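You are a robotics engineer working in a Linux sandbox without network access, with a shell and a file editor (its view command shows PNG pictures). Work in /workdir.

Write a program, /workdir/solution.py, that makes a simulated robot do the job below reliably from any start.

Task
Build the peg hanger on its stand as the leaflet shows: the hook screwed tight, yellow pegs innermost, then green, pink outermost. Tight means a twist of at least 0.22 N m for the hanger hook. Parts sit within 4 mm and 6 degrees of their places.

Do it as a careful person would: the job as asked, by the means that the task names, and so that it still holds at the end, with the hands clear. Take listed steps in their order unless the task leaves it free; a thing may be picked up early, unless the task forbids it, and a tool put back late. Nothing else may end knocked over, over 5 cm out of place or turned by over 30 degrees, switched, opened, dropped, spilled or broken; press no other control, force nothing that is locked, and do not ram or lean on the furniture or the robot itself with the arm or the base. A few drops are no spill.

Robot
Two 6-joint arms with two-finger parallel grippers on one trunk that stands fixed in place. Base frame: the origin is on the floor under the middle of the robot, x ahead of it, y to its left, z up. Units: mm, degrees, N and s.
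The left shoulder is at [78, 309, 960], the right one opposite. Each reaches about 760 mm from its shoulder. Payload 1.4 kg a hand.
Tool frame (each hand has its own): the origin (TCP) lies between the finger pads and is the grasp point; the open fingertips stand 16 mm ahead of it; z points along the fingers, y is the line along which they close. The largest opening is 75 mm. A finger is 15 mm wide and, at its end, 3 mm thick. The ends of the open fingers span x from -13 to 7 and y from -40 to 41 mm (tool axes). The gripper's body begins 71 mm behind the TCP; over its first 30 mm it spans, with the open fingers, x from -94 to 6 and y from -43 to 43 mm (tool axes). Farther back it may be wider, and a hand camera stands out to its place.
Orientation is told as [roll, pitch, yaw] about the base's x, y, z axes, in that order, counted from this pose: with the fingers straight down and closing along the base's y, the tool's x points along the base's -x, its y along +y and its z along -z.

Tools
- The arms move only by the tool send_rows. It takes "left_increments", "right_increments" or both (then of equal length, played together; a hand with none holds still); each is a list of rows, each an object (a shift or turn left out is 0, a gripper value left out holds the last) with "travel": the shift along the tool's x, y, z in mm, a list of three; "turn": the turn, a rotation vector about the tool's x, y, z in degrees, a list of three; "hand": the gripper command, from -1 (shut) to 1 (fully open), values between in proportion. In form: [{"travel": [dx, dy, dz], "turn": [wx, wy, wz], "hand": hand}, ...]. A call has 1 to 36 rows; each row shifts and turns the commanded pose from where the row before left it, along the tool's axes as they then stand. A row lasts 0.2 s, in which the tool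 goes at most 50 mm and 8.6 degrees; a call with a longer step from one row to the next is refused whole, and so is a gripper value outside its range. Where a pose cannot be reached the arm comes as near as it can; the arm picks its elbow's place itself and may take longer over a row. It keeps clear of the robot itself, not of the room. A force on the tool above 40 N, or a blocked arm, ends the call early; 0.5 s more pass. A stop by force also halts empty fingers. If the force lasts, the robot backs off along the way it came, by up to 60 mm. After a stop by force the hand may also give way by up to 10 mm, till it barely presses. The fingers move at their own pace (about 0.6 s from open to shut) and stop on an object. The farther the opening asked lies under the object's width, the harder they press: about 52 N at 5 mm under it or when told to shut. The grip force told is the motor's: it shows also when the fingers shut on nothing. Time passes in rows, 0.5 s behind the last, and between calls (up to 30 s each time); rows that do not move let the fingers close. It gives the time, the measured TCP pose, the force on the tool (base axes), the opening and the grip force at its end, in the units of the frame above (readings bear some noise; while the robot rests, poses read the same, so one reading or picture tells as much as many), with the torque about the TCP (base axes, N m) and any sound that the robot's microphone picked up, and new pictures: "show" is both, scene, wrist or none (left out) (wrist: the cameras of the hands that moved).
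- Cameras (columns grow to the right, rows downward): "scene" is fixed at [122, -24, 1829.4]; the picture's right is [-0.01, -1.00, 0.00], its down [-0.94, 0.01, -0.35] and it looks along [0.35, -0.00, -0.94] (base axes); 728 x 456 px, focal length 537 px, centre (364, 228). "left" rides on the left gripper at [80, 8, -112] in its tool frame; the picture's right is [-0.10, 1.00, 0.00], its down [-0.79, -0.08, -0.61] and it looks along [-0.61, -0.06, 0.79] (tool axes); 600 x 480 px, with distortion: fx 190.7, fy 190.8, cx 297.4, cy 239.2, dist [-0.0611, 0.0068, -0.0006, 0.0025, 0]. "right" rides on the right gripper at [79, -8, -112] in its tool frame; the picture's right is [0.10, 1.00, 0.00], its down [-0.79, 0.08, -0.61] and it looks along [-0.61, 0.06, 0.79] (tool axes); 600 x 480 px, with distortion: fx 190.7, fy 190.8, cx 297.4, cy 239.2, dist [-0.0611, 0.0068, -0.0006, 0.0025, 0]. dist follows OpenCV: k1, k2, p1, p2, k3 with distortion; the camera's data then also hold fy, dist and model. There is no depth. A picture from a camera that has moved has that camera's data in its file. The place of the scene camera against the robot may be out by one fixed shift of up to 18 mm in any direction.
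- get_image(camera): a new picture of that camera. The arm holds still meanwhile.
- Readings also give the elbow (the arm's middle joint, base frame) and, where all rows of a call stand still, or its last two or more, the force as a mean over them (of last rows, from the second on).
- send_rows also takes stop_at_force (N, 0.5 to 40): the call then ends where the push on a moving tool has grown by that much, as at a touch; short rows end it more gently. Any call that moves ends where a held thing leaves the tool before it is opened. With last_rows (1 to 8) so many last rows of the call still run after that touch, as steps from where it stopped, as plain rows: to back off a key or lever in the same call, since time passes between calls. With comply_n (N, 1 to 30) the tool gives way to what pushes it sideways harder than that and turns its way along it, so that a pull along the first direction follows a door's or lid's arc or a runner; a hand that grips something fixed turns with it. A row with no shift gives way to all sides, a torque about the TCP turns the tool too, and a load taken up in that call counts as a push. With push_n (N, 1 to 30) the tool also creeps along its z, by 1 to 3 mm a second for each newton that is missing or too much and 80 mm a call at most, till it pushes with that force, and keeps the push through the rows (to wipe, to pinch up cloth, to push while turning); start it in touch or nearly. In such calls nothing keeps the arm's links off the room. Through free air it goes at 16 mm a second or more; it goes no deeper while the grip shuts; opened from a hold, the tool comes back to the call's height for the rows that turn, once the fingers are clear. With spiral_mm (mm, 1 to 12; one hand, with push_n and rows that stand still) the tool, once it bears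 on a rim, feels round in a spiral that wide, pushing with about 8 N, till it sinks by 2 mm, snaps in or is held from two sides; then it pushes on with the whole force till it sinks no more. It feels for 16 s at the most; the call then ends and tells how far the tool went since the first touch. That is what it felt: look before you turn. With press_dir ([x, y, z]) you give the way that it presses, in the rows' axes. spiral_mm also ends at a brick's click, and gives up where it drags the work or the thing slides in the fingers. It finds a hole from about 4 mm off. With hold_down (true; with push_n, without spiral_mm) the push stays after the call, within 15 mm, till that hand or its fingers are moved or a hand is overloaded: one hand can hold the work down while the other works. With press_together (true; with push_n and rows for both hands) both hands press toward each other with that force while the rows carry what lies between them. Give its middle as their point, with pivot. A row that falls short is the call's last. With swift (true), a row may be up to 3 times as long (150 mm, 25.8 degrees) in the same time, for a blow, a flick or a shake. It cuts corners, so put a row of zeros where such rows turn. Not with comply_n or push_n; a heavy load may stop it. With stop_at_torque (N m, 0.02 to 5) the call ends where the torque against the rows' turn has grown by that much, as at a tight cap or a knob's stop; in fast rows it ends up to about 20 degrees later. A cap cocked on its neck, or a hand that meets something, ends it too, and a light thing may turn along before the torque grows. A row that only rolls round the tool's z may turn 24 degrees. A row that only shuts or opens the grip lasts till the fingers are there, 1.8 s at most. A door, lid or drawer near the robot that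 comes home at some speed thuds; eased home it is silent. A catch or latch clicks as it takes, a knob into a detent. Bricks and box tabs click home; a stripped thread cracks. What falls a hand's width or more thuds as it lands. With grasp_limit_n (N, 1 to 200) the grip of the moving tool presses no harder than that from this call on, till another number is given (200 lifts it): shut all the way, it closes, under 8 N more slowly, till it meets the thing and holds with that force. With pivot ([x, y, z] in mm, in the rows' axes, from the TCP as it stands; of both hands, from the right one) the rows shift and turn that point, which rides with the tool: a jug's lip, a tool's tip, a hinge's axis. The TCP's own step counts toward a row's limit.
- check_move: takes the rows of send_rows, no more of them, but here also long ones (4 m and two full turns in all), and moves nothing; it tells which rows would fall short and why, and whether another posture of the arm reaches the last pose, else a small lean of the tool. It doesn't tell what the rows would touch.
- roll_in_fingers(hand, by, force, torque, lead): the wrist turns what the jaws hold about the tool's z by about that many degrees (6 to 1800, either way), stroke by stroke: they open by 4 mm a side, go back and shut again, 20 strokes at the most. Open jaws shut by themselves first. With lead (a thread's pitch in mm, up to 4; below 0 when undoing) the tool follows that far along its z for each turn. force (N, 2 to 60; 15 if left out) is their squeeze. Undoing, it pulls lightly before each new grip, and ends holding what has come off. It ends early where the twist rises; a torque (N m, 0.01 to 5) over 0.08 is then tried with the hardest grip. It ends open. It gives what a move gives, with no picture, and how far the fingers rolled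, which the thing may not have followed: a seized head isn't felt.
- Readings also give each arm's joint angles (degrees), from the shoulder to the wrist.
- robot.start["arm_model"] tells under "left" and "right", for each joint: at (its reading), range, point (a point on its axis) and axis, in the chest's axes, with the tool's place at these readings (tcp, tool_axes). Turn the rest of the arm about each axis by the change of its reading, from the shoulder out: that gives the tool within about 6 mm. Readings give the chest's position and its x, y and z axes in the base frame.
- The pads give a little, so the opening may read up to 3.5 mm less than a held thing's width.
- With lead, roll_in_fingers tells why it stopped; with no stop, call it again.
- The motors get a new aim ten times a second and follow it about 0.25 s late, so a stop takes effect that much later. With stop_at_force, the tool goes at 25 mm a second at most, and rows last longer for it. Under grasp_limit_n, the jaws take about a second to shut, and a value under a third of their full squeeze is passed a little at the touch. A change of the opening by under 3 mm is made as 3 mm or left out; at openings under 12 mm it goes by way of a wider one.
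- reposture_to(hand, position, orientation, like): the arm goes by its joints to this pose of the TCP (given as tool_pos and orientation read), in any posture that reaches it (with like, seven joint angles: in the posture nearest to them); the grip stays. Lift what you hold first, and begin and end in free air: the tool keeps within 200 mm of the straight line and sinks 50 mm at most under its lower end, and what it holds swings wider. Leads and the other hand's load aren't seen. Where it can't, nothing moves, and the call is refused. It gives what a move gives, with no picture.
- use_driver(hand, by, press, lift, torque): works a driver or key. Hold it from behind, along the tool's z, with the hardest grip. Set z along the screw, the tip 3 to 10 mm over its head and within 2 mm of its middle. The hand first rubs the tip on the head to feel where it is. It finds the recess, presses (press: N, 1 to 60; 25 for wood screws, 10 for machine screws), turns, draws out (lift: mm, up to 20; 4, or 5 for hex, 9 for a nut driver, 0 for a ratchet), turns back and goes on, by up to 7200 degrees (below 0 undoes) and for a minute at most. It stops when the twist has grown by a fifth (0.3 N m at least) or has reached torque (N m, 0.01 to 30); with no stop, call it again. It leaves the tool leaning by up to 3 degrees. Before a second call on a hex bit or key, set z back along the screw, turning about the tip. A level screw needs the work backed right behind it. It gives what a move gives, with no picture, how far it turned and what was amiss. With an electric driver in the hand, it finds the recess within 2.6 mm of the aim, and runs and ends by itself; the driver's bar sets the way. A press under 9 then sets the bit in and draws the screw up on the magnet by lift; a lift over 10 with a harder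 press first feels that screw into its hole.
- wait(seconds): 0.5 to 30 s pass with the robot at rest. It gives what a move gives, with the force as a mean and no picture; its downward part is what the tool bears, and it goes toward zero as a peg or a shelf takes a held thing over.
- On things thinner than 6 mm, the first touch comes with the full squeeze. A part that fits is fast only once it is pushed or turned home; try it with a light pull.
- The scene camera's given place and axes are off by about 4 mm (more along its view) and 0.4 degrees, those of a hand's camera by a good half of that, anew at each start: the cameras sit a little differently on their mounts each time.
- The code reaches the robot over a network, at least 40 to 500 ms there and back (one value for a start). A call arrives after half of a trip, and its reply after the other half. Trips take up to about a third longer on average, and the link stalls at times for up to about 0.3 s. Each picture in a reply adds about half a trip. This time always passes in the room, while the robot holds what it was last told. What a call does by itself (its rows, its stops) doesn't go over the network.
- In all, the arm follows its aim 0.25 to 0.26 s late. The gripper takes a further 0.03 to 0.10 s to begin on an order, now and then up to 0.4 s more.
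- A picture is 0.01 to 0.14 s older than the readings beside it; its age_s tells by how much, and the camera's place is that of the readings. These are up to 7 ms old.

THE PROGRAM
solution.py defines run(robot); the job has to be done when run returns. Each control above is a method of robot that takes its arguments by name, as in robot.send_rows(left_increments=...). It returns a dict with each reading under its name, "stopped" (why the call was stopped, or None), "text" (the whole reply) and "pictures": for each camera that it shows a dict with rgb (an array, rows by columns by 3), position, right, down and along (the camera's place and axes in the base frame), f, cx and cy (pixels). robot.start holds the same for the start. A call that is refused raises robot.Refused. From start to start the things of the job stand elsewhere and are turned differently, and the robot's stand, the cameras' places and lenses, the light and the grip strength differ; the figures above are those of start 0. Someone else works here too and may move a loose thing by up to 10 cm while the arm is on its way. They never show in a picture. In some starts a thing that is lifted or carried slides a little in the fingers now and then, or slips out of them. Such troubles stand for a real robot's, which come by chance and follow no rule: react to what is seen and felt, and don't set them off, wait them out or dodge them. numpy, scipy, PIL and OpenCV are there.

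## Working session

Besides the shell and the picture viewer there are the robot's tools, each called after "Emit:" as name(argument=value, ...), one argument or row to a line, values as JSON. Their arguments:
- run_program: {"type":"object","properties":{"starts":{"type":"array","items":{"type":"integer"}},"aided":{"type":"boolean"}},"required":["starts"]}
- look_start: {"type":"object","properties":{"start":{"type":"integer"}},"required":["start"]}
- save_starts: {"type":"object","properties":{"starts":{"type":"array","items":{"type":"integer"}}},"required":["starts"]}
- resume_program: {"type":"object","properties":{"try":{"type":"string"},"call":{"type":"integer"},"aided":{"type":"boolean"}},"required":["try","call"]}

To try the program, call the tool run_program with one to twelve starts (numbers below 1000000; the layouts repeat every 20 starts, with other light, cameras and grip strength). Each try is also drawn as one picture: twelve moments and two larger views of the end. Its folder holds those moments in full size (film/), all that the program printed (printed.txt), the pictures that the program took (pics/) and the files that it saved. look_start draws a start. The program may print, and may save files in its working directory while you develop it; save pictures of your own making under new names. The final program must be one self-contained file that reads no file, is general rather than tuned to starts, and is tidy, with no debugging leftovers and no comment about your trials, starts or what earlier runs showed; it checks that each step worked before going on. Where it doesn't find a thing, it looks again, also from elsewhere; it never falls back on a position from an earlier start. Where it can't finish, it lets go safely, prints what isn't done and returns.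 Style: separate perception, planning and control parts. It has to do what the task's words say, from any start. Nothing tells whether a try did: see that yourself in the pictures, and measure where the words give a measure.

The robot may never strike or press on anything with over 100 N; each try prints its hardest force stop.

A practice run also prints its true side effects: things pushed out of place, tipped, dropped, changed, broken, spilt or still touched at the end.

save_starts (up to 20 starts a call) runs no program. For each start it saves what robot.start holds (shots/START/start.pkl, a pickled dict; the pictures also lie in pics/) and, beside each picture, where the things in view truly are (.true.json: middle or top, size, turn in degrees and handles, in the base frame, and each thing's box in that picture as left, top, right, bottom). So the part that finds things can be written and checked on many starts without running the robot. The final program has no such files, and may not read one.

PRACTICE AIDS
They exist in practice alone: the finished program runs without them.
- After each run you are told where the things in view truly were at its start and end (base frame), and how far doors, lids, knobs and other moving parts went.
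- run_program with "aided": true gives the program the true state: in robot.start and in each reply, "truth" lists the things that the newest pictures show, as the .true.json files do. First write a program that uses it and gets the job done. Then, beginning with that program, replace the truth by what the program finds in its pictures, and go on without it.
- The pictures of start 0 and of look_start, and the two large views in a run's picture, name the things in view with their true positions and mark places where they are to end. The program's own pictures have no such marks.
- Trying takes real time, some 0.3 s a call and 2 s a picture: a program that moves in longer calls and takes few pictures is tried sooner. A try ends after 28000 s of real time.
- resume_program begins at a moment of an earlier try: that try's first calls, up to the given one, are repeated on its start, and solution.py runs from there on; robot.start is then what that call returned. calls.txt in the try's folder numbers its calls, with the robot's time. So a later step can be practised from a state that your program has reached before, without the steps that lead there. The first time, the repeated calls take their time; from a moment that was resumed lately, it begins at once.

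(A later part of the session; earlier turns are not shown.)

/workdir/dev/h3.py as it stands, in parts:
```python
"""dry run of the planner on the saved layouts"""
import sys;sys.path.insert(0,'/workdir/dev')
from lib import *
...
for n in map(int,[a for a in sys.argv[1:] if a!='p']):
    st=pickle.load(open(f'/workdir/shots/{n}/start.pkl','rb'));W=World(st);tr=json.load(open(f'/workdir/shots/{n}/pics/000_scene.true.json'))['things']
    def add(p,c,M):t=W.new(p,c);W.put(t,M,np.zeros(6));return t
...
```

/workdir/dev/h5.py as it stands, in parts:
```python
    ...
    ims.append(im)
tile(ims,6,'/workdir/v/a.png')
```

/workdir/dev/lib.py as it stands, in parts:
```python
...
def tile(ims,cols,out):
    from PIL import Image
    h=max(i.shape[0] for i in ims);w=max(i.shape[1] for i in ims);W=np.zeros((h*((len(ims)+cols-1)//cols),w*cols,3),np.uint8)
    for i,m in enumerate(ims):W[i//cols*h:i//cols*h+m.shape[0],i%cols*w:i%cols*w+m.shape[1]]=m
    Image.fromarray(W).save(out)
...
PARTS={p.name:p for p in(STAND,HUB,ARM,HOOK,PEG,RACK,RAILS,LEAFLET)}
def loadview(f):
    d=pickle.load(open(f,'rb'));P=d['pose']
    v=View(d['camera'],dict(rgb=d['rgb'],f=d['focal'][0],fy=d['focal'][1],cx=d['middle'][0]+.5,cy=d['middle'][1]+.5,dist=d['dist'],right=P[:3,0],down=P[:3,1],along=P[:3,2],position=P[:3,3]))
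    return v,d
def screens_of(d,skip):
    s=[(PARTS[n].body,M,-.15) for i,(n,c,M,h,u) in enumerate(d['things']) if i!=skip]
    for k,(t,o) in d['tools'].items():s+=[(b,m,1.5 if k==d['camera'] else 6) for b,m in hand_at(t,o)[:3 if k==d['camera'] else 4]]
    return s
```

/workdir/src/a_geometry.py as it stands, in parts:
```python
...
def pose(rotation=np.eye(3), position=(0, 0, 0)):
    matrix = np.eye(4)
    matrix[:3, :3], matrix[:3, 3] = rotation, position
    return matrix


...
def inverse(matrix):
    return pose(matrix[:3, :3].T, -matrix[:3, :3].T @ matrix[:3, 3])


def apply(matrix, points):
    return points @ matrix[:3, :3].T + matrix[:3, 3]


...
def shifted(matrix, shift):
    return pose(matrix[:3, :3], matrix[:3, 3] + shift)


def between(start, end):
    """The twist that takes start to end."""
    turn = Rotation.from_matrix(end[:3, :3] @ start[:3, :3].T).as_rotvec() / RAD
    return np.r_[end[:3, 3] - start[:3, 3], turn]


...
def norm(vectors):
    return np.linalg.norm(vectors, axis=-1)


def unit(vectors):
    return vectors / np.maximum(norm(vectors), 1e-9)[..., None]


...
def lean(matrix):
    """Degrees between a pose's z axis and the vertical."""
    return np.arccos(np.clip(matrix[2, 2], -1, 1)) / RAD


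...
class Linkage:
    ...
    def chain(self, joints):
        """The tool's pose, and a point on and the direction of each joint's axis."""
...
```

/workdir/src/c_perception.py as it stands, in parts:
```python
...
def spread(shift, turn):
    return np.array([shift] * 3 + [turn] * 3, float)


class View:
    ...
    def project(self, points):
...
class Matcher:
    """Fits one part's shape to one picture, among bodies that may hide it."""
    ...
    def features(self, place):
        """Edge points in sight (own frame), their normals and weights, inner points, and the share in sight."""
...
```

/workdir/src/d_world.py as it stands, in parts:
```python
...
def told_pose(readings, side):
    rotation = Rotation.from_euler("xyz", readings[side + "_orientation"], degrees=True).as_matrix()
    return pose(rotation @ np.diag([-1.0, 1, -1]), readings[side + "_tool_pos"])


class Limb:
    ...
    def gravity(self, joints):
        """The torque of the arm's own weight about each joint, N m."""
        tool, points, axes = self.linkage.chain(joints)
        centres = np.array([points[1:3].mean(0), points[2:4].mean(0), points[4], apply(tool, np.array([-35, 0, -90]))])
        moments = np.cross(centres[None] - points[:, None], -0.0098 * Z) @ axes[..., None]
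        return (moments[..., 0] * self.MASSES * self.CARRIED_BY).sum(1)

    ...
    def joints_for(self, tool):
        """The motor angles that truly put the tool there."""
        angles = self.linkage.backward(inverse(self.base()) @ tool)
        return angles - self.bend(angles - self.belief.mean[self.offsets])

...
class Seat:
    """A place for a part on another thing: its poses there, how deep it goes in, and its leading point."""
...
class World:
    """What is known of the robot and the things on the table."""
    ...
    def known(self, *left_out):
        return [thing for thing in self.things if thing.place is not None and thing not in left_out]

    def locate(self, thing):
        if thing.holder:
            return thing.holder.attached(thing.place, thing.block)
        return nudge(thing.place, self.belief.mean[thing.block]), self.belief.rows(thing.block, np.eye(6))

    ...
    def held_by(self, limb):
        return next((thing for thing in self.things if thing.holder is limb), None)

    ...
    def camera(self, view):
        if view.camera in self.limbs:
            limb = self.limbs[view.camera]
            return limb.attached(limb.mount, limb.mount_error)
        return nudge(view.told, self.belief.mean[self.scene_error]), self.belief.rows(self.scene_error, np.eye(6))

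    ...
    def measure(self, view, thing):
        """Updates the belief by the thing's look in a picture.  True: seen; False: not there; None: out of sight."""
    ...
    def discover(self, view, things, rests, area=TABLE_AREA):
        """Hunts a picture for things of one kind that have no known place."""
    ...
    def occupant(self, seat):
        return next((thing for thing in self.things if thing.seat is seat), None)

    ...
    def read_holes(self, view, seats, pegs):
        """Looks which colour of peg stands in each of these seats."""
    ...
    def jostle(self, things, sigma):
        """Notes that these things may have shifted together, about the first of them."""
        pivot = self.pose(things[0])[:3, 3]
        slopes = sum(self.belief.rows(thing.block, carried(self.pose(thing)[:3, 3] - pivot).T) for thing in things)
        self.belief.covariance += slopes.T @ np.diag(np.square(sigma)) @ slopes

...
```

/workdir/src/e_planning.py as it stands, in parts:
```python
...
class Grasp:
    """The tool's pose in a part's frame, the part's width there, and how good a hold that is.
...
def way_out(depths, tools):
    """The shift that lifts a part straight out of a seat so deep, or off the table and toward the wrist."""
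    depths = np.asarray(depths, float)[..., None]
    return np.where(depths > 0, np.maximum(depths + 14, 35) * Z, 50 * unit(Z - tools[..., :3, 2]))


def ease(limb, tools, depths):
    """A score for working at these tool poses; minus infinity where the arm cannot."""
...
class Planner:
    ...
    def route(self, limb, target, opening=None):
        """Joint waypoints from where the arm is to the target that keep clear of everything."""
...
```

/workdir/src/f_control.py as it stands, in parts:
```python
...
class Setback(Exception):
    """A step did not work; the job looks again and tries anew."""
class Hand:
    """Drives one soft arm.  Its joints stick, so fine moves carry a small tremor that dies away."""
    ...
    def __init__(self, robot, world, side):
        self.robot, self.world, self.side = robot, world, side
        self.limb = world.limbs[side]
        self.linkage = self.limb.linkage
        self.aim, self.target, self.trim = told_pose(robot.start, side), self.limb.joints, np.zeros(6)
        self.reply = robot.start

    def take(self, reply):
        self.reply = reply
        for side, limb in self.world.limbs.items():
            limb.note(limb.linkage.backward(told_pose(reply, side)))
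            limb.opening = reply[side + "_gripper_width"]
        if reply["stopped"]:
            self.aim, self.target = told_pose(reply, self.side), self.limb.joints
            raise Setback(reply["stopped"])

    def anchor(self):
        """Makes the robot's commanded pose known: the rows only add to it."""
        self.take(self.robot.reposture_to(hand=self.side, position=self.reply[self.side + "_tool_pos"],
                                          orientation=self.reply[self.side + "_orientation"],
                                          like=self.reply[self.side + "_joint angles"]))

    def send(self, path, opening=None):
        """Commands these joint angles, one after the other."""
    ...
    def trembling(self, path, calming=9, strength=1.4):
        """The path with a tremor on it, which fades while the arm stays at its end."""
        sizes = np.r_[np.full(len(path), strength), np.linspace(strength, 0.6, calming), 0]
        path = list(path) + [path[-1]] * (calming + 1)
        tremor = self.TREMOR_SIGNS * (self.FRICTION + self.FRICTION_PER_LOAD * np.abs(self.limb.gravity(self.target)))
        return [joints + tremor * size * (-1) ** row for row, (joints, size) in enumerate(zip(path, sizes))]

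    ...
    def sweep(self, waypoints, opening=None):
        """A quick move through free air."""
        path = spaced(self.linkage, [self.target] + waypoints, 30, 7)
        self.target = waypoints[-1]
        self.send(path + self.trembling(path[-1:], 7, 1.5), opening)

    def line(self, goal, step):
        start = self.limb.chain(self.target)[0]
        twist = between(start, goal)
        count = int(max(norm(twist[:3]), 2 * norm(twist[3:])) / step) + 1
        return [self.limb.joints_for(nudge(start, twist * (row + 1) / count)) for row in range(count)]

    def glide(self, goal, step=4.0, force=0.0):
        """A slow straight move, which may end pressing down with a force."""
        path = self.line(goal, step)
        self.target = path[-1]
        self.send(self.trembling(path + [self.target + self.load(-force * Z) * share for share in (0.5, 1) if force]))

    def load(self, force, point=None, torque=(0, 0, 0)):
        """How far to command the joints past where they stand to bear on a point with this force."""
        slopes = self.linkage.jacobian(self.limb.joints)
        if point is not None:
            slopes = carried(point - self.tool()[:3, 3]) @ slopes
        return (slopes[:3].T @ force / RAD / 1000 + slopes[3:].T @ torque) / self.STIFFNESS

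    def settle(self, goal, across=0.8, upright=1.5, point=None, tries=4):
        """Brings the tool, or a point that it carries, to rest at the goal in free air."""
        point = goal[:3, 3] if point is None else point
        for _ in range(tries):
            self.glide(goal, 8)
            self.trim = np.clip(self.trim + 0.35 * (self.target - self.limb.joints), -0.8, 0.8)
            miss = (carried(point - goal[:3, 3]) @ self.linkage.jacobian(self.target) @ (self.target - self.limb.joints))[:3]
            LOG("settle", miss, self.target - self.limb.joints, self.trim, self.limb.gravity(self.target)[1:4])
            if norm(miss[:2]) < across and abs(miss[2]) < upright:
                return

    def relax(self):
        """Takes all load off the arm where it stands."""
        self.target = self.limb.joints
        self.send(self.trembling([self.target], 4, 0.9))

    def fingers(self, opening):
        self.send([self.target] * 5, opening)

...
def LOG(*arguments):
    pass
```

```bash
cd /workdir; python - <<'E'
p='src/f_control.py';s=open(p).read()
s=s.replace('''        self.reply = robot.start

''','''        self.reply, self.refuge = robot.start, None

''')
s=s.replace('''        self.reply = reply
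        for side''','''        self.reply = reply
        NOTE(self, reply)
        for side''')
s=s.replace('''        """Makes the robot's commanded pose known: the rows only add to it."""
''','''        """Makes the robot's commanded pose known: the rows only add to it."""
        self.aim, self.target = told_pose(self.reply, self.side), self.limb.joints
''')
s=s.replace('''        self.send(path + self.trembling(path[-1:], 7, 1.5), opening)
''','''        self.send(path + self.trembling(path[-1:], 7, 1.5), opening)
        if np.abs(self.target - self.limb.joints).max() > 2.5:
            LOG("astray", self.target - self.limb.joints)
            self.anchor()
            raise Setback("the arm did not get there")
''')
s=s.replace('''    def glide(self, goal, step=4.0, force=0.0):
        """A slow straight move, which may end pressing down with a force."""
        path = self.line(goal, step)
        self.target = path[-1]
        self.send(self.trembling(path + [self.target + self.load(-force * Z) * share for share in (0.5, 1) if force]))
''','''    def glide(self, goal, step=4.0, force=0.0, calming=8):
        """A slow straight move, which may end pressing down with a force."""
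        path = self.line(goal, step)
        self.target = path[-1]
        self.send(self.trembling(path + [self.target + self.load(-force * Z)] * bool(force), calming))
''')
s=s.replace('''    def settle(self, goal, across=0.8, upright=1.5, point=None, tries=4):''','''    def settle(self, goal, across, upright, point=None, tries=3):''')
s=s.replace('''            LOG("settle", miss, self.target - self.limb.joints, self.trim, self.limb.gravity(self.target)[1:4])
''','''            LOG("  settle", miss, self.target - self.limb.joints, self.trim)
''')
s+='''

def NOTE(*arguments):
    pass
'''
open(p,'w').write(s)
E
cat > src/g_job.py <<'E'


# ======================================================================================
# The job
# ======================================================================================

PARKED = np.array([-55.0, 5, 95, 80, 90, 0])
QUARTERS, ALL_ROUND = range(0, 360, 90), range(0, 360, 15)
# Where a hand goes to look, told for the left one: x, y, z, heading and tilt.
FIRST_LOOKOUTS = ((370, 250, 960, 0, 35), (450, 330, 930, -50, 30), (400, 110, 910, -15, 40))
MORE_LOOKOUTS = ((560, 300, 930, -10, 40), (520, 170, 1000, -20, 15), (430, 30, 1000, -45, 10), (430, 420, 930, 25, 30))


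class GiveUp(Exception):
    """The job cannot be finished."""


def peg_seat(base, x, y, z):
    return Seat(base, [at(x, y, z + PEG_HEAD, yaw) for yaw in ALL_ROUND], PEG_LENGTH - PEG_HEAD, -PEG_LENGTH * Z)


class Job:
    def __init__(self, robot):
        self.robot, self.world = robot, World(robot.start)
        self.planner = Planner(self.world)
        self.hands = {side: Hand(robot, self.world, side) for side in self.world.limbs}
        new = self.world.new
        self.leaflet, self.rack, self.stand = new(LEAFLET, "white"), new(RACK, "wood"), new(STAND, "wood", loose=False)
        self.hub, self.hook, self.rails = new(HUB, "white"), new(HOOK, "white"), new(RAILS, "wood")
        self.arms = [new(ARM, "blue") for _ in range(4)]
        self.pegs = [new(PEG, colour) for colour in PEG_COLOURS for _ in range(4)]
        self.holes = [peg_seat(self.rack, x, y, RACK_TOP) for x, y in RACK_HOLES]
        self.tenon = Seat(self.stand, [at(z=POST_TOP, yaw=yaw) for yaw in QUARTERS], TENON_TOP - POST_TOP, np.zeros(3))
        self.sockets = [Seat(self.hub, [at(yaw=yaw) @ at(SOCKET - TONGUE, 0, HUB_TOP + ARM_THICK)],
                             -TONGUE_END - ARM_THICK, np.array([TONGUE, 0, TONGUE_END])) for yaw in QUARTERS]
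        self.stud = Seat(self.hub, [at(z=STUD_TOP - 1, yaw=yaw) for yaw in ALL_ROUND], 1, np.zeros(3))
        self.rings = {colour: [peg_seat(arm, x, 0, 0) for arm in self.arms] for colour, x in zip(PEG_COLOURS, RINGS)}

    # ---- The leaflet's steps

    def build(self):
        self.persist(self.survey)
        DUMP("survey")
        self.mount([self.hub], [self.tenon])
        DUMP("hub")
        self.mount(self.arms, self.sockets)
        DUMP("arms")
        for colour in PEG_COLOURS:
            self.mount([peg for peg in self.pegs if peg.colour == colour], self.rings[colour], self.holes)
            DUMP(colour)

    def persist(self, step, *arguments):
        """Does a step, and after a setback gets clear and does it anew."""
        for attempt in range(6):
            try:
                if attempt:
                    self.recover()
                return step(*arguments)
            except (Setback, self.robot.Refused) as setback:
                print("Setback:", setback)
                LOG("SETBACK", setback)
        raise GiveUp

    def mount(self, things, seats, spare=()):
        """Fills the seats, first those that the others would bar the way to."""
        world = self.world
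        supply = np.mean([world.pose(thing)[:3, 3] for thing in things if thing.place is not None], axis=0)
        spots = {seat: apply(world.pose(seat.base), seat.poses[0][:3, 3]) for seat in seats}
        order = sorted(seats, key=lambda seat: -spots[seat][0] - 0.3 * norm(spots[seat] - supply))
        for index, seat in enumerate(order):
            free = [thing for thing in things if thing.seat not in order[:index]]
            self.persist(self.fill, seat, free, [*order[index + 1:], *spare] if spare else [])

    def fill(self, seat, things, stopovers):
        """Brings one of the things to the seat, by way of other places where no single grasp will do."""
        world = self.world
        for _ in range(5):
            if world.occupant(seat):
                return
            carry = None
            if not any(thing.holder for thing in things):
                self.find(things)
                carry = self.plan([thing for thing in things if thing.place is not None], seat, stopovers)
                self.pick(carry)
            thing = next(thing for thing in things if thing.holder)
            if not carry or not self.still_possible(carry):
                carry = self.plan([thing], seat, stopovers, Grasp(inverse(world.grip(thing)), thing.holder.opening + 1, 1.3))
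            self.place(carry)
        raise Setback("the part does not get to its place")

    def plan(self, things, seat, stopovers, grip=None):
        carry = self.planner.plan(things, seat, [other for other in stopovers if not self.world.occupant(other)], grip)
        if carry is None:
            raise Setback(f"no way to bring the {things[0]} to its place")
        LOG("PLAN", carry.thing, carry.limb.side, carry.score, carry.grasp.width, self.world.pose(carry.thing)[:3, 3], carry.goal.pose[:3, 3], carry.goal.seat is seat, (carry.goal.pose @ carry.grasp.tool)[:3, 2])
        return carry

    def still_possible(self, carry):
        """Whether the thing sits in the fingers about as planned."""
        grip = self.world.grip(carry.thing)
        slip = between(carry.grasp.tool, inverse(grip))
        LOG("grip", slip)
        return norm(slip[:3]) < 4 and norm(slip[3:]) < 5 and np.isfinite(
            ease(carry.limb, (carry.goal.pose @ inverse(grip))[None], carry.goal.depth)[0])

    def recover(self):
        """Lets go of nothing that is held, but gets both hands into free air."""
        for hand in self.hands.values():
            hand.anchor()
            held = self.world.held_by(hand.limb)
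            if held and hand.limb.opening < 3:
                held.place = held.holder = held = None
            if hand.refuge is not None:
                if not held:
                    hand.fingers(min(FULL_OPENING, max(hand.limb.opening + 10, 30)))
                hand.withdraw()

    # ---- Looking

    def search(self, view, fallen=False):
        """Hunts a picture for all things whose place is unknown."""
        world = self.world
        for thing in (self.leaflet, self.rack, self.stand):
            world.discover(view, [thing], thing.part.rests)
        for things, rest in (([self.hub], at()), ([self.hook], at()), (self.arms, ON_RAILS)):
            world.discover(view, things, [rest])
            if fallen:
                world.discover(view, things, things[0].part.rests)
        if self.rack.place is not None:
            world.read_holes(view, self.holes, self.pegs)
        for colour in PEG_COLOURS if fallen else ():
            world.discover(view, [peg for peg in self.pegs if peg.colour == colour], PEG.rests)

    def overview(self):
        for hand in self.hands.values():
            self.park(hand)
        return self.world.view("scene", self.robot.get_image(camera="scene")["pictures"]["scene"])

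    def tour(self, lookouts):
        """Hand pictures from these places, in which all that is known is measured."""
        world = self.world
        for side, sign in (("right", -1), ("left", 1)):
            hand = self.hands[side]
            for x, y, z, heading, tilt in lookouts:
                self.go(hand, at(x, sign * y, z, sign * heading) @ pose(rot((180 - tilt) * Y)), FULL_OPENING)
                view = hand.view()
                for thing in sorted(world.known(), key=lambda thing: (thing is not self.stand, thing.part is PEG)):
                    if norm(world.pose(thing)[:3, 3] - view.told[:3, 3]) < 480 or thing is self.stand:
                        world.measure(view, thing)
                yield view
                SHOW(view, world.known())

    def survey(self):
        world = self.world
        for hand in self.hands.values():
            hand.anchor()
            hand.sweep([PARKED])
        self.search(self.overview())
        for view in self.tour(FIRST_LOOKOUTS):
            self.search(view)
        self.find([self.stand, self.rack, self.hub, self.hook, *self.arms, *self.pegs])
        arms = [arm for arm in self.arms if arm.place is not None]
        middle = np.mean([world.pose(arm)[:3, 3] for arm in arms], axis=0)
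        world.put(self.rails, pose(world.pose(arms[0])[:3, :3], (*middle[:2], TABLE)), RESTING, world.locate(arms[0]))

    def find(self, things):
        """Looks for those things whose place is unknown, from above and then with each hand."""
        if all(thing.place is not None for thing in things):
            return
        LOG("FIND", [str(thing) for thing in things if thing.place is None])
        for view in itertools.chain([self.overview()], self.tour(MORE_LOOKOUTS), self.tour(FIRST_LOOKOUTS)):
            self.search(view, fallen=True)
            SHOW(view, self.world.known())
            if all(thing.place is not None for thing in things):
                return
        raise Setback(f"the {next(thing for thing in things if thing.place is None)} is nowhere to be seen")

    def look(self, hand, *things):
        """Takes a hand's picture and measures the stand, these things and the held one."""
        view, held = hand.view(), self.world.held_by(hand.limb)
        things = dict.fromkeys(thing for thing in (self.stand, *things, held) if thing and thing.place is not None)
        seen = {thing: self.world.measure(view, thing) for thing in things}
        SHOW(view, things)
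        return seen

    def nearby(self, thing, count=2):
        place = self.world.pose(thing)[:3, 3]
        others = [other for other in self.world.known(thing, self.leaflet, self.rails) if not other.holder]
        return sorted(others, key=lambda other: norm(self.world.pose(other)[:3, 3] - place))[:count]

    def hanger(self):
        """The parts that are on the stand, the hub first."""
        return [thing for thing in (self.hub, *self.arms, self.hook, *self.pegs) if thing.seat and thing.seat not in self.holes]

    # ---- Moving

    def go(self, hand, tool, opening=None):
        for other in self.hands.values():
            if other is not hand:
                self.park(other)
        self.travel(hand, hand.limb.joints_for(tool), opening)

    def travel(self, hand, joints, opening=None):
        waypoints = self.planner.route(hand.limb, joints, opening)
        if waypoints is None:
            raise Setback("no clear way")
        hand.sweep(waypoints, opening)

    def park(self, hand):
        if np.abs(hand.target - PARKED).max() > 3:
            self.travel(hand, PARKED)

    def pick(self, carry):
        world, hand, thing, grasp = self.world, self.hands[carry.limb.side], carry.thing, carry.grasp
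        planned, seat = world.pose(thing) @ grasp.tool, thing.seat
        away = way_out(seat.depth if seat else 0, planned)
        self.go(hand, shifted(planned, unit(away) * (30 if thing.part in (PEG, ARM) else 50)), grasp.opening)
        hand.refuge = hand.target
        for attempt in range(4):
            if not self.look(hand, *self.nearby(thing), thing)[thing] and not attempt:
                thing.place = thing.seat = None
                raise Setback(f"the {thing} is not where it was")
            goal = world.pose(thing) @ grasp.tool
            moved, miss = between(planned, goal), between(hand.tool(), goal)
            LOG("pick", miss, moved)
            if norm(moved[:3]) > 8 or norm(moved[3:]) > 8:
                raise Setback(f"the {thing} has moved")
            if norm(miss[:2]) < 2 and abs(miss[2]) < 1.6:
                break
            hand.settle(goal, 1.6, 1.3)
        hand.fingers(0)
        LOG("shut", hand.limb.opening, grasp.width)
        if not -4 < hand.limb.opening - grasp.width < 2.5:
            raise Setback(f"the fingers missed the {thing}")
        place, jacobian = world.locate(thing)
        world.put(thing, place, spread(1.2, 2), (place, jacobian), hand.limb)
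        hand.refuge = hand.limb.joints_for(shifted(hand.tool(), away))
        hand.withdraw()
        self.check_grip(hand, thing)

    def check_grip(self, hand, thing, *others):
        seen = self.look(hand, *others)[thing]
        if hand.limb.opening < 3 or seen is False:
            raise Setback(f"the {thing} is not in the fingers as it should be")

    def place(self, carry):
        world, hand, thing, seat = self.world, self.hands[carry.limb.side], carry.thing, carry.goal.seat
        if seat:
            local = min(seat.poses, key=lambda local: norm(between(world.pose(seat.base) @ local, carry.goal.pose)))
            self.insert(hand, thing, seat, local)
        else:
            self.set_down(hand, thing, carry.goal.pose)
        hand.relax()
        hand.fingers(carry.grasp.opening)
        place, jacobian = world.locate(thing)
        world.put(thing, place, spread(1.2, 2), (place, jacobian))
        hand.refuge = hand.limb.joints_for(shifted(hand.tool(), unit(way_out(carry.goal.depth, hand.tool())) * (
            30 if thing.part in (PEG, ARM) else 50)))
        hand.withdraw()
        thing.seat = seat
        if thing in self.hanger():
            world.jostle(self.hanger(), (0.3, 0.3, 0.2, 1.5, 1.5, 1))
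        if self.look(hand, seat and seat.base, thing)[thing] is False:
            thing.place = thing.seat = None
            raise Setback(f"the {thing} did not stay where it was put")
        if seat:
            LOG("PLACED", thing, between(world.pose(seat.base) @ local, world.pose(thing)), apply(world.pose(thing), seat.tip) - apply(world.pose(seat.base) @ local, seat.tip), lean(world.pose(thing)))
        else:
            LOG("LAID", thing, between(carry.goal.pose, world.pose(thing)))

    def set_down(self, hand, thing, goal):
        tool = goal @ inverse(self.world.grip(thing))
        self.go(hand, shifted(tool, 0.7 * way_out(0, tool)))
        hand.refuge = hand.target
        self.check_grip(hand, thing)
        hand.glide(shifted(goal, -2 * Z) @ inverse(self.world.grip(thing)), 4, 1)

    def insert(self, hand, thing, seat, local):
        """Lines a held thing up over its seat by sight, and works it in with a light touch."""
        world = self.world

        def lined_up(rise, aside=np.zeros(3)):
            return world.pose(seat.base) @ pose(position=rise * Z + aside) @ local

        def tool_for(*offset):
            return lined_up(*offset) @ inverse(world.grip(thing))

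        def tip_miss():
            return apply(inverse(lined_up(0)) @ world.pose(thing), seat.tip) - seat.tip

        def sink(rise, stride):
            """Goes down until the tip is no higher than this, circling where it is held up."""
            stalls = 0
            while tip_miss()[2] > rise + 2 and stalls < 9:
                before = tip_miss()[2]
                aside = rot(137 * stalls * Z) @ X * 0.8 * np.sqrt(stalls)
                hand.glide(tool_for(max(rise, before - stride), aside), stride / 6, 1.5 + stalls / 3, 5)
                LOG("sink", stalls, tip_miss(), hand.reply[hand.side + "_ft_force"])
                stalls += tip_miss()[2] > before - 2
            return tip_miss()[2] <= rise + 2

        slack = 2.0 if thing.part is PEG else 1.0
        self.go(hand, tool_for(seat.depth + 14))
        hand.refuge = hand.target
        self.check_grip(hand, thing, seat.base)
        for _ in range(4):
            hand.settle(tool_for(seat.depth + 4), slack, 2.5, apply(lined_up(seat.depth + 4), seat.tip))
            self.check_grip(hand, thing, seat.base)
            LOG("hover", tip_miss(), between(lined_up(0), world.pose(thing))[3:])
            if norm(tip_miss()[:2]) < slack:
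                break
        if not (sink(max(0, seat.depth - 6), 10) and sink(12, 34) and sink(0, 14)):
            raise Setback(f"the {thing} does not go in")


def SHOW(*arguments):
    pass


def DUMP(*arguments):
    pass
E
python - <<'E'
p='/workdir/src/f_control.py';s=open(p).read()
s=s.replace('''    def relax(self):''','''    def withdraw(self):
        """Goes straight back to where the hand was last in free air."""
        self.glide(self.limb.chain(self.refuge)[0], 7, calming=3)
        self.refuge = None

    def relax(self):''')
open(p,'w').write(s)
E
cat > dev/hooks.py <<'E'
"""development logging"""
import lib,time,pickle,traceback
from lib import *
T0=time.time();F=open('log.txt','w');J=None;N=[0];buf=[];CALLS=[0,0.]
def log(*a):
    if buf:print('   see',' | '.join(buf),file=F);buf.clear()
    if a:print(f'[{CALLS[1]:.0f}]',*[f'{x:.2f}' if isinstance(x,(float,np.floating)) else x for x in a],file=F,flush=True)
def trace(view,thing,fit,place,expected):
    if fit:d=between(place,fit.pose);s=d+fit.pull;buf.append(f'{thing.part.name} {fit.quality:.2f}/{fit.seen:.1f} {norm(d[:3]):.1f} X{s@np.linalg.solve(expected+fit.covariance,s):.0f}')
    else:buf.append(thing.part.name+' -')
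def show(view,things):
    W=J.world;N[0]+=1;buf.insert(0,f'#{N[0]}');log()
    things=[t for t in things if t.place is not None];view.pose=W.camera(view)[0]
    pickle.dump(dict(camera=view.camera,jpg=cv2.imencode('.png',view.image.astype(np.uint8))[1],pose=view.pose,told=view.told,focal=view.focal,middle=view.middle,dist=view.distortion,things=[(t.part.name,t.colour,W.pose(t),bool(t.holder),t in things) for t in W.known()],tools={k:(l.tool()[0],l.opening) for k,l in W.limbs.items()}),open(f'v{N[0]:03d}.pkl','wb'))
KNOWN=('time','left_','right_','chest')
def note(hand,reply):
    CALLS[1]=reply['time']
    extra=[l for l in reply['text'].splitlines() if not l.startswith(KNOWN)]
    if extra and not all(l.startswith(('Done','Moved','done')) for l in extra):
        if extra!=note.last:log('TEXT',hand.side,extra)
        note.last=extra
note.last=None
def seats():return [J.tenon,J.stud]+J.holes+J.sockets+sum(J.rings.values(),[])
def dump(name):
    W=J.world;S=seats()
    pickle.dump(dict(mean=W.belief.mean,cov=W.belief.covariance,things=[(t.place,t.holder and t.holder.side,t.seat and S.index(t.seat)) for t in W.things],hands={k:(h.aim,h.target,h.trim,h.limb.joints,h.limb.opening,h.refuge) for k,h in J.hands.items()}),open(name+'.pkl','wb'));log('DUMP',name,'call',J.robot.calls,'real',round(time.time()-T0),'cpu',round(time.process_time()))
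lib.LOG=log;lib.TRACE=trace;lib.SHOW=show;lib.NOTE=note;lib.DUMP=dump
class Counted:
    def __init__(s,robot,start):s.robot,s.start,s.calls,s.Refused=robot,start,0,robot.Refused
    def __getattr__(s,k):
        s.calls+=1;return getattr(s.robot,k)
def job(robot):
    global J
    pickle.dump(dict(robot.start),open('start.pkl','wb'))
    J=Job(Counted(robot,robot.start));return J
def restore(robot,path,start):
    global J
    J=Job(Counted(robot,pickle.load(open(start,'rb'))));W=J.world;d=pickle.load(open(path,'rb'));S=seats()
    W.belief.mean,W.belief.covariance=d['mean'],d['cov']
    for t,(p,h,s) in zip(W.things,d['things']):t.place,t.holder,t.seat=p,h and W.limbs[h],None if s is None else S[s]
    for k,h in J.hands.items():h.aim,h.target,h.trim,h.limb.joints,h.limb.opening,h.refuge=d['hands'][k];h.reply=robot.start
    return J
E
python - <<'E'
p='/workdir/dev/lib.py';s=open(p).read()
s=s.replace("d=pickle.load(open(f,'rb'));P=d['pose']","d=pickle.load(open(f,'rb'));P=d['pose']\n    if 'jpg' in d:d['rgb']=cv2.imdecode(d['jpg'],1)")
open(p,'w').write(s)
E
cat > dev/vw.py <<'E'
"""usage: vw.py cols scale crop dir n n n...  (n: overlay, nr: raw), crop in 1x upright pixels"""
import sys;sys.path.insert(0,'/workdir/dev')
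from lib import *
cols,sc=int(sys.argv[1]),float(sys.argv[2]);c=[int(x) for x in sys.argv[3].split(',')];ims=[];D=sys.argv[4]
for n in sys.argv[5:]:
    if '.' in n:im=cv2.imread(f'{D}/{n}')[...,::-1];im=cv2.resize(im,None,fx=sc,fy=sc,interpolation=cv2.INTER_CUBIC)
    else:
        v,d=loadview(f"{D}/v{int(n.rstrip('r')):03d}.pkl");im=cv2.resize(d['rgb'],None,fx=sc,fy=sc,interpolation=cv2.INTER_CUBIC)
        for i,(name,col,M,h,u) in enumerate(d['things']):
            if u and n[-1]!='r':
                for p in v.project(apply(M,Matcher(v,PARTS[name],col,screens_of(d,i)).features(M)[0])):cv2.circle(im,tuple(np.round(((p+.5)*sc-.5)*16).astype(int)),10,(255,0,0),-1,cv2.LINE_AA,4)
        if v.camera!='scene':im=im[::-1,::-1]
    im=np.ascontiguousarray(im[int(c[1]*sc):int(c[3]*sc),int(c[0]*sc):int(c[2]*sc)]);cv2.putText(im,n,(3,14),0,.5,(255,0,0),1);ims.append(im)
tile(ims,cols,'/workdir/v/a.png')
E
cat > solution.py <<'E'
import sys;sys.path.insert(0,'/workdir/dev')
import hooks
from hooks import *
def run(robot):
    J=job(robot);W=J.world
    try:
        J.persist(J.survey);dump('survey')
        J.mount([J.hub],[J.tenon]);dump('hub')
        J.mount(J.arms,J.sockets);dump('arms')
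    except Exception:log(traceback.format_exc())
    log('END',time.time()-T0,time.process_time())
E
python -c "
import sys;sys.path.insert(0,'/workdir/dev');import lib"; df -h /workdir | tail -1; du -sh runs
```

```text
/dev/vda        252G  1.8G   80G   3% /
312M	runs
```

Emit:
run_program(
  starts=[20,24,37],
)

```text
start 20: the program ran to its end; ended at 340 s after 151 calls; force stops 0; side effects: sock hub is still touched; picture: runs/012_start20/film.png
truly, at the start (base frame, mm): hanger hub middle [551.0, 158.0, 765.0], turned -94.0 degrees; hanger arm middle [414.0, 295.0, 761.0], turned -74.0 degrees; hanger arm middle [462.0, 308.0, 761.0], turned -74.0 degrees; hanger arm middle [510.0, 322.0, 761.0], turned -74.0 degrees; hanger arm middle [558.0, 336.0, 761.0], turned -74.0 degrees; hanging peg middle [510.0, -369.0, 797.0], turned -90.0 degrees; hanging peg middle [460.0, -231.0, 797.0], turned -90.0 degrees; hanging peg middle [460.0, -369.0, 797.0], turned -90.0 degrees; hanging peg middle [560.0, -369.0, 797.0], turned -90.0 degrees; hanging peg middle [460.0, -323.0, 797.0], turned -90.0 degrees; hanging peg middle [510.0, -277.0, 797.0], turned -90.0 degrees; hanging peg middle [560.0, -231.0, 797.0], turned -90.0 degrees; hanging peg middle [510.0, -231.0, 797.0], turned -90.0 degrees; hanging peg middle [560.0, -277.0, 797.0], turned -90.0 degrees; hanging peg middle [560.0, -323.0, 797.0], turned -90.0 degrees; hanging peg middle [460.0, -277.0, 797.0], turned -90.0 degrees
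truly, at the end (base frame, mm): hanger hub middle [537.0, 1.0, 865.0], turned -19.0 degrees; hanger arm middle [414.0, 295.0, 761.0], turned -74.0 degrees; hanger arm middle [462.0, 308.0, 761.0], turned -74.0 degrees; hanger arm middle [510.0, 322.0, 761.0], turned -74.0 degrees; hanger arm middle [558.0, 336.0, 761.0], turned -74.0 degrees; hanging peg middle [510.0, -369.0, 797.0], turned -90.0 degrees; hanging peg middle [460.0, -231.0, 797.0], turned -90.0 degrees; hanging peg middle [460.0, -369.0, 797.0], turned -90.0 degrees; hanging peg middle [560.0, -369.0, 797.0], turned -90.0 degrees; hanging peg middle [460.0, -323.0, 797.0], turned -90.0 degrees; hanging peg middle [510.0, -277.0, 797.0], turned -90.0 degrees; hanging peg middle [560.0, -231.0, 797.0], turned -90.0 degrees; hanging peg middle [510.0, -231.0, 797.0], turned -90.0 degrees; hanging peg middle [560.0, -277.0, 797.0], turned -90.0 degrees; hanging peg middle [560.0, -323.0, 797.0], turned -90.0 degrees; hanging peg middle [460.0, -277.0, 797.0], turned -90.0 degrees
Setback: the white hub does not go in
Setback: the white hub does not go in
Setback: the white hub does not go in
Setback: the white hub does not go in
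Setback: the white hub does not go in
Setback: the white hub does not go in

start 24: the program ran to its end; ended at 171 s after 62 calls; force stops 0; side effects: none; picture: runs/012_start24/film.png
truly, at the start (base frame, mm): hanger hub middle [689.0, 192.0, 765.0], turned -118.0 degrees; hanger arm middle [410.0, 333.0, 761.0], turned -123.0 degrees; hanger arm middle [452.0, 305.0, 761.0], turned -123.0 degrees; hanger arm middle [494.0, 278.0, 761.0], turned -123.0 degrees; hanger arm middle [535.0, 251.0, 761.0], turned -123.0 degrees; hanging peg middle [510.0, -369.0, 797.0], turned -90.0 degrees; hanging peg middle [460.0, -231.0, 797.0], turned -90.0 degrees; hanging peg middle [460.0, -369.0, 797.0], turned -90.0 degrees; hanging peg middle [560.0, -369.0, 797.0], turned -90.0 degrees; hanging peg middle [460.0, -323.0, 797.0], turned -90.0 degrees; hanging peg middle [510.0, -277.0, 797.0], turned -90.0 degrees; hanging peg middle [560.0, -231.0, 797.0], turned -90.0 degrees; hanging peg middle [510.0, -231.0, 797.0], turned -90.0 degrees; hanging peg middle [560.0, -277.0, 797.0], turned -90.0 degrees; hanging peg middle [560.0, -323.0, 797.0], turned -90.0 degrees; hanging peg middle [460.0, -277.0, 797.0], turned -90.0 degrees
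truly, at the end (base frame, mm): hanger hub middle [757.0, 206.0, 765.0], turned -114.0 degrees; hanger arm middle [410.0, 333.0, 761.0], turned -123.0 degrees; hanger arm middle [452.0, 305.0, 761.0], turned -123.0 degrees; hanger arm middle [494.0, 278.0, 761.0], turned -123.0 degrees; hanger arm middle [535.0, 251.0, 761.0], turned -123.0 degrees; hanging peg middle [510.0, -369.0, 797.0], turned -90.0 degrees; hanging peg middle [460.0, -231.0, 797.0], turned -90.0 degrees; hanging peg middle [460.0, -369.0, 797.0], turned -90.0 degrees; hanging peg middle [560.0, -369.0, 797.0], turned -90.0 degrees; hanging peg middle [460.0, -323.0, 797.0], turned -90.0 degrees; hanging peg middle [510.0, -277.0, 797.0], turned -90.0 degrees; hanging peg middle [560.0, -231.0, 797.0], turned -90.0 degrees; hanging peg middle [510.0, -231.0, 797.0], turned -90.0 degrees; hanging peg middle [560.0, -277.0, 797.0], turned -90.0 degrees; hanging peg middle [560.0, -323.0, 797.0], turned -90.0 degrees; hanging peg middle [460.0, -277.0, 797.0], turned -90.0 degrees
Setback: the white hub is not where it was
Setback: the arm did not get there
Setback: the arm did not get there
Setback: the arm did not get there
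Setback: the arm did not get there
Setback: the arm did not get there

start 37: the program ran to its end; ended at 359 s after 160 calls; force stops 0; side effects: sock hub is still touched; picture: runs/012_start37/film.png
truly, at the start (base frame, mm): hanger hub middle [782.0, 181.0, 765.0], turned -89.0 degrees; hanger arm middle [372.0, 231.0, 761.0], turned -111.0 degrees; hanger arm middle [418.0, 213.0, 761.0], turned -111.0 degrees; hanger arm middle [465.0, 195.0, 761.0], turned -111.0 degrees; hanger arm middle [512.0, 177.0, 761.0], turned -111.0 degrees; hanging peg middle [510.0, -369.0, 797.0], turned -90.0 degrees; hanging peg middle [460.0, -231.0, 797.0], turned -90.0 degrees; hanging peg middle [460.0, -369.0, 797.0], turned -90.0 degrees; hanging peg middle [560.0, -369.0, 797.0], turned -90.0 degrees; hanging peg middle [460.0, -323.0, 797.0], turned -90.0 degrees; hanging peg middle [510.0, -277.0, 797.0], turned -90.0 degrees; hanging peg middle [560.0, -231.0, 797.0], turned -90.0 degrees; hanging peg middle [510.0, -231.0, 797.0], turned -90.0 degrees; hanging peg middle [560.0, -277.0, 797.0], turned -90.0 degrees; hanging peg middle [560.0, -323.0, 797.0], turned -90.0 degrees; hanging peg middle [460.0, -277.0, 797.0], turned -90.0 degrees
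truly, at the end (base frame, mm): hanger hub middle [536.0, -2.0, 865.0], turned -119.0 degrees; hanger arm middle [372.0, 231.0, 761.0], turned -111.0 degrees; hanger arm middle [418.0, 213.0, 761.0], turned -111.0 degrees; hanger arm middle [465.0, 195.0, 761.0], turned -111.0 degrees; hanger arm middle [512.0, 177.0, 761.0], turned -111.0 degrees; hanging peg middle [510.0, -369.0, 797.0], turned -90.0 degrees; hanging peg middle [460.0, -231.0, 797.0], turned -90.0 degrees; hanging peg middle [460.0, -369.0, 797.0], turned -90.0 degrees; hanging peg middle [560.0, -369.0, 797.0], turned -90.0 degrees; hanging peg middle [460.0, -323.0, 797.0], turned -90.0 degrees; hanging peg middle [510.0, -277.0, 797.0], turned -90.0 degrees; hanging peg middle [560.0, -231.0, 797.0], turned -90.0 degrees; hanging peg middle [510.0, -231.0, 797.0], turned -90.0 degrees; hanging peg middle [560.0, -277.0, 797.0], turned -90.0 degrees; hanging peg middle [560.0, -323.0, 797.0], turned -90.0 degrees; hanging peg middle [460.0, -277.0, 797.0], turned -90.0 degrees
Setback: the white hub has moved
Setback: the white hub does not go in
Setback: the white hub does not go in
Setback: the white hub does not go in
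Setback: the white hub does not go in
Setback: the white hub does not go in
```

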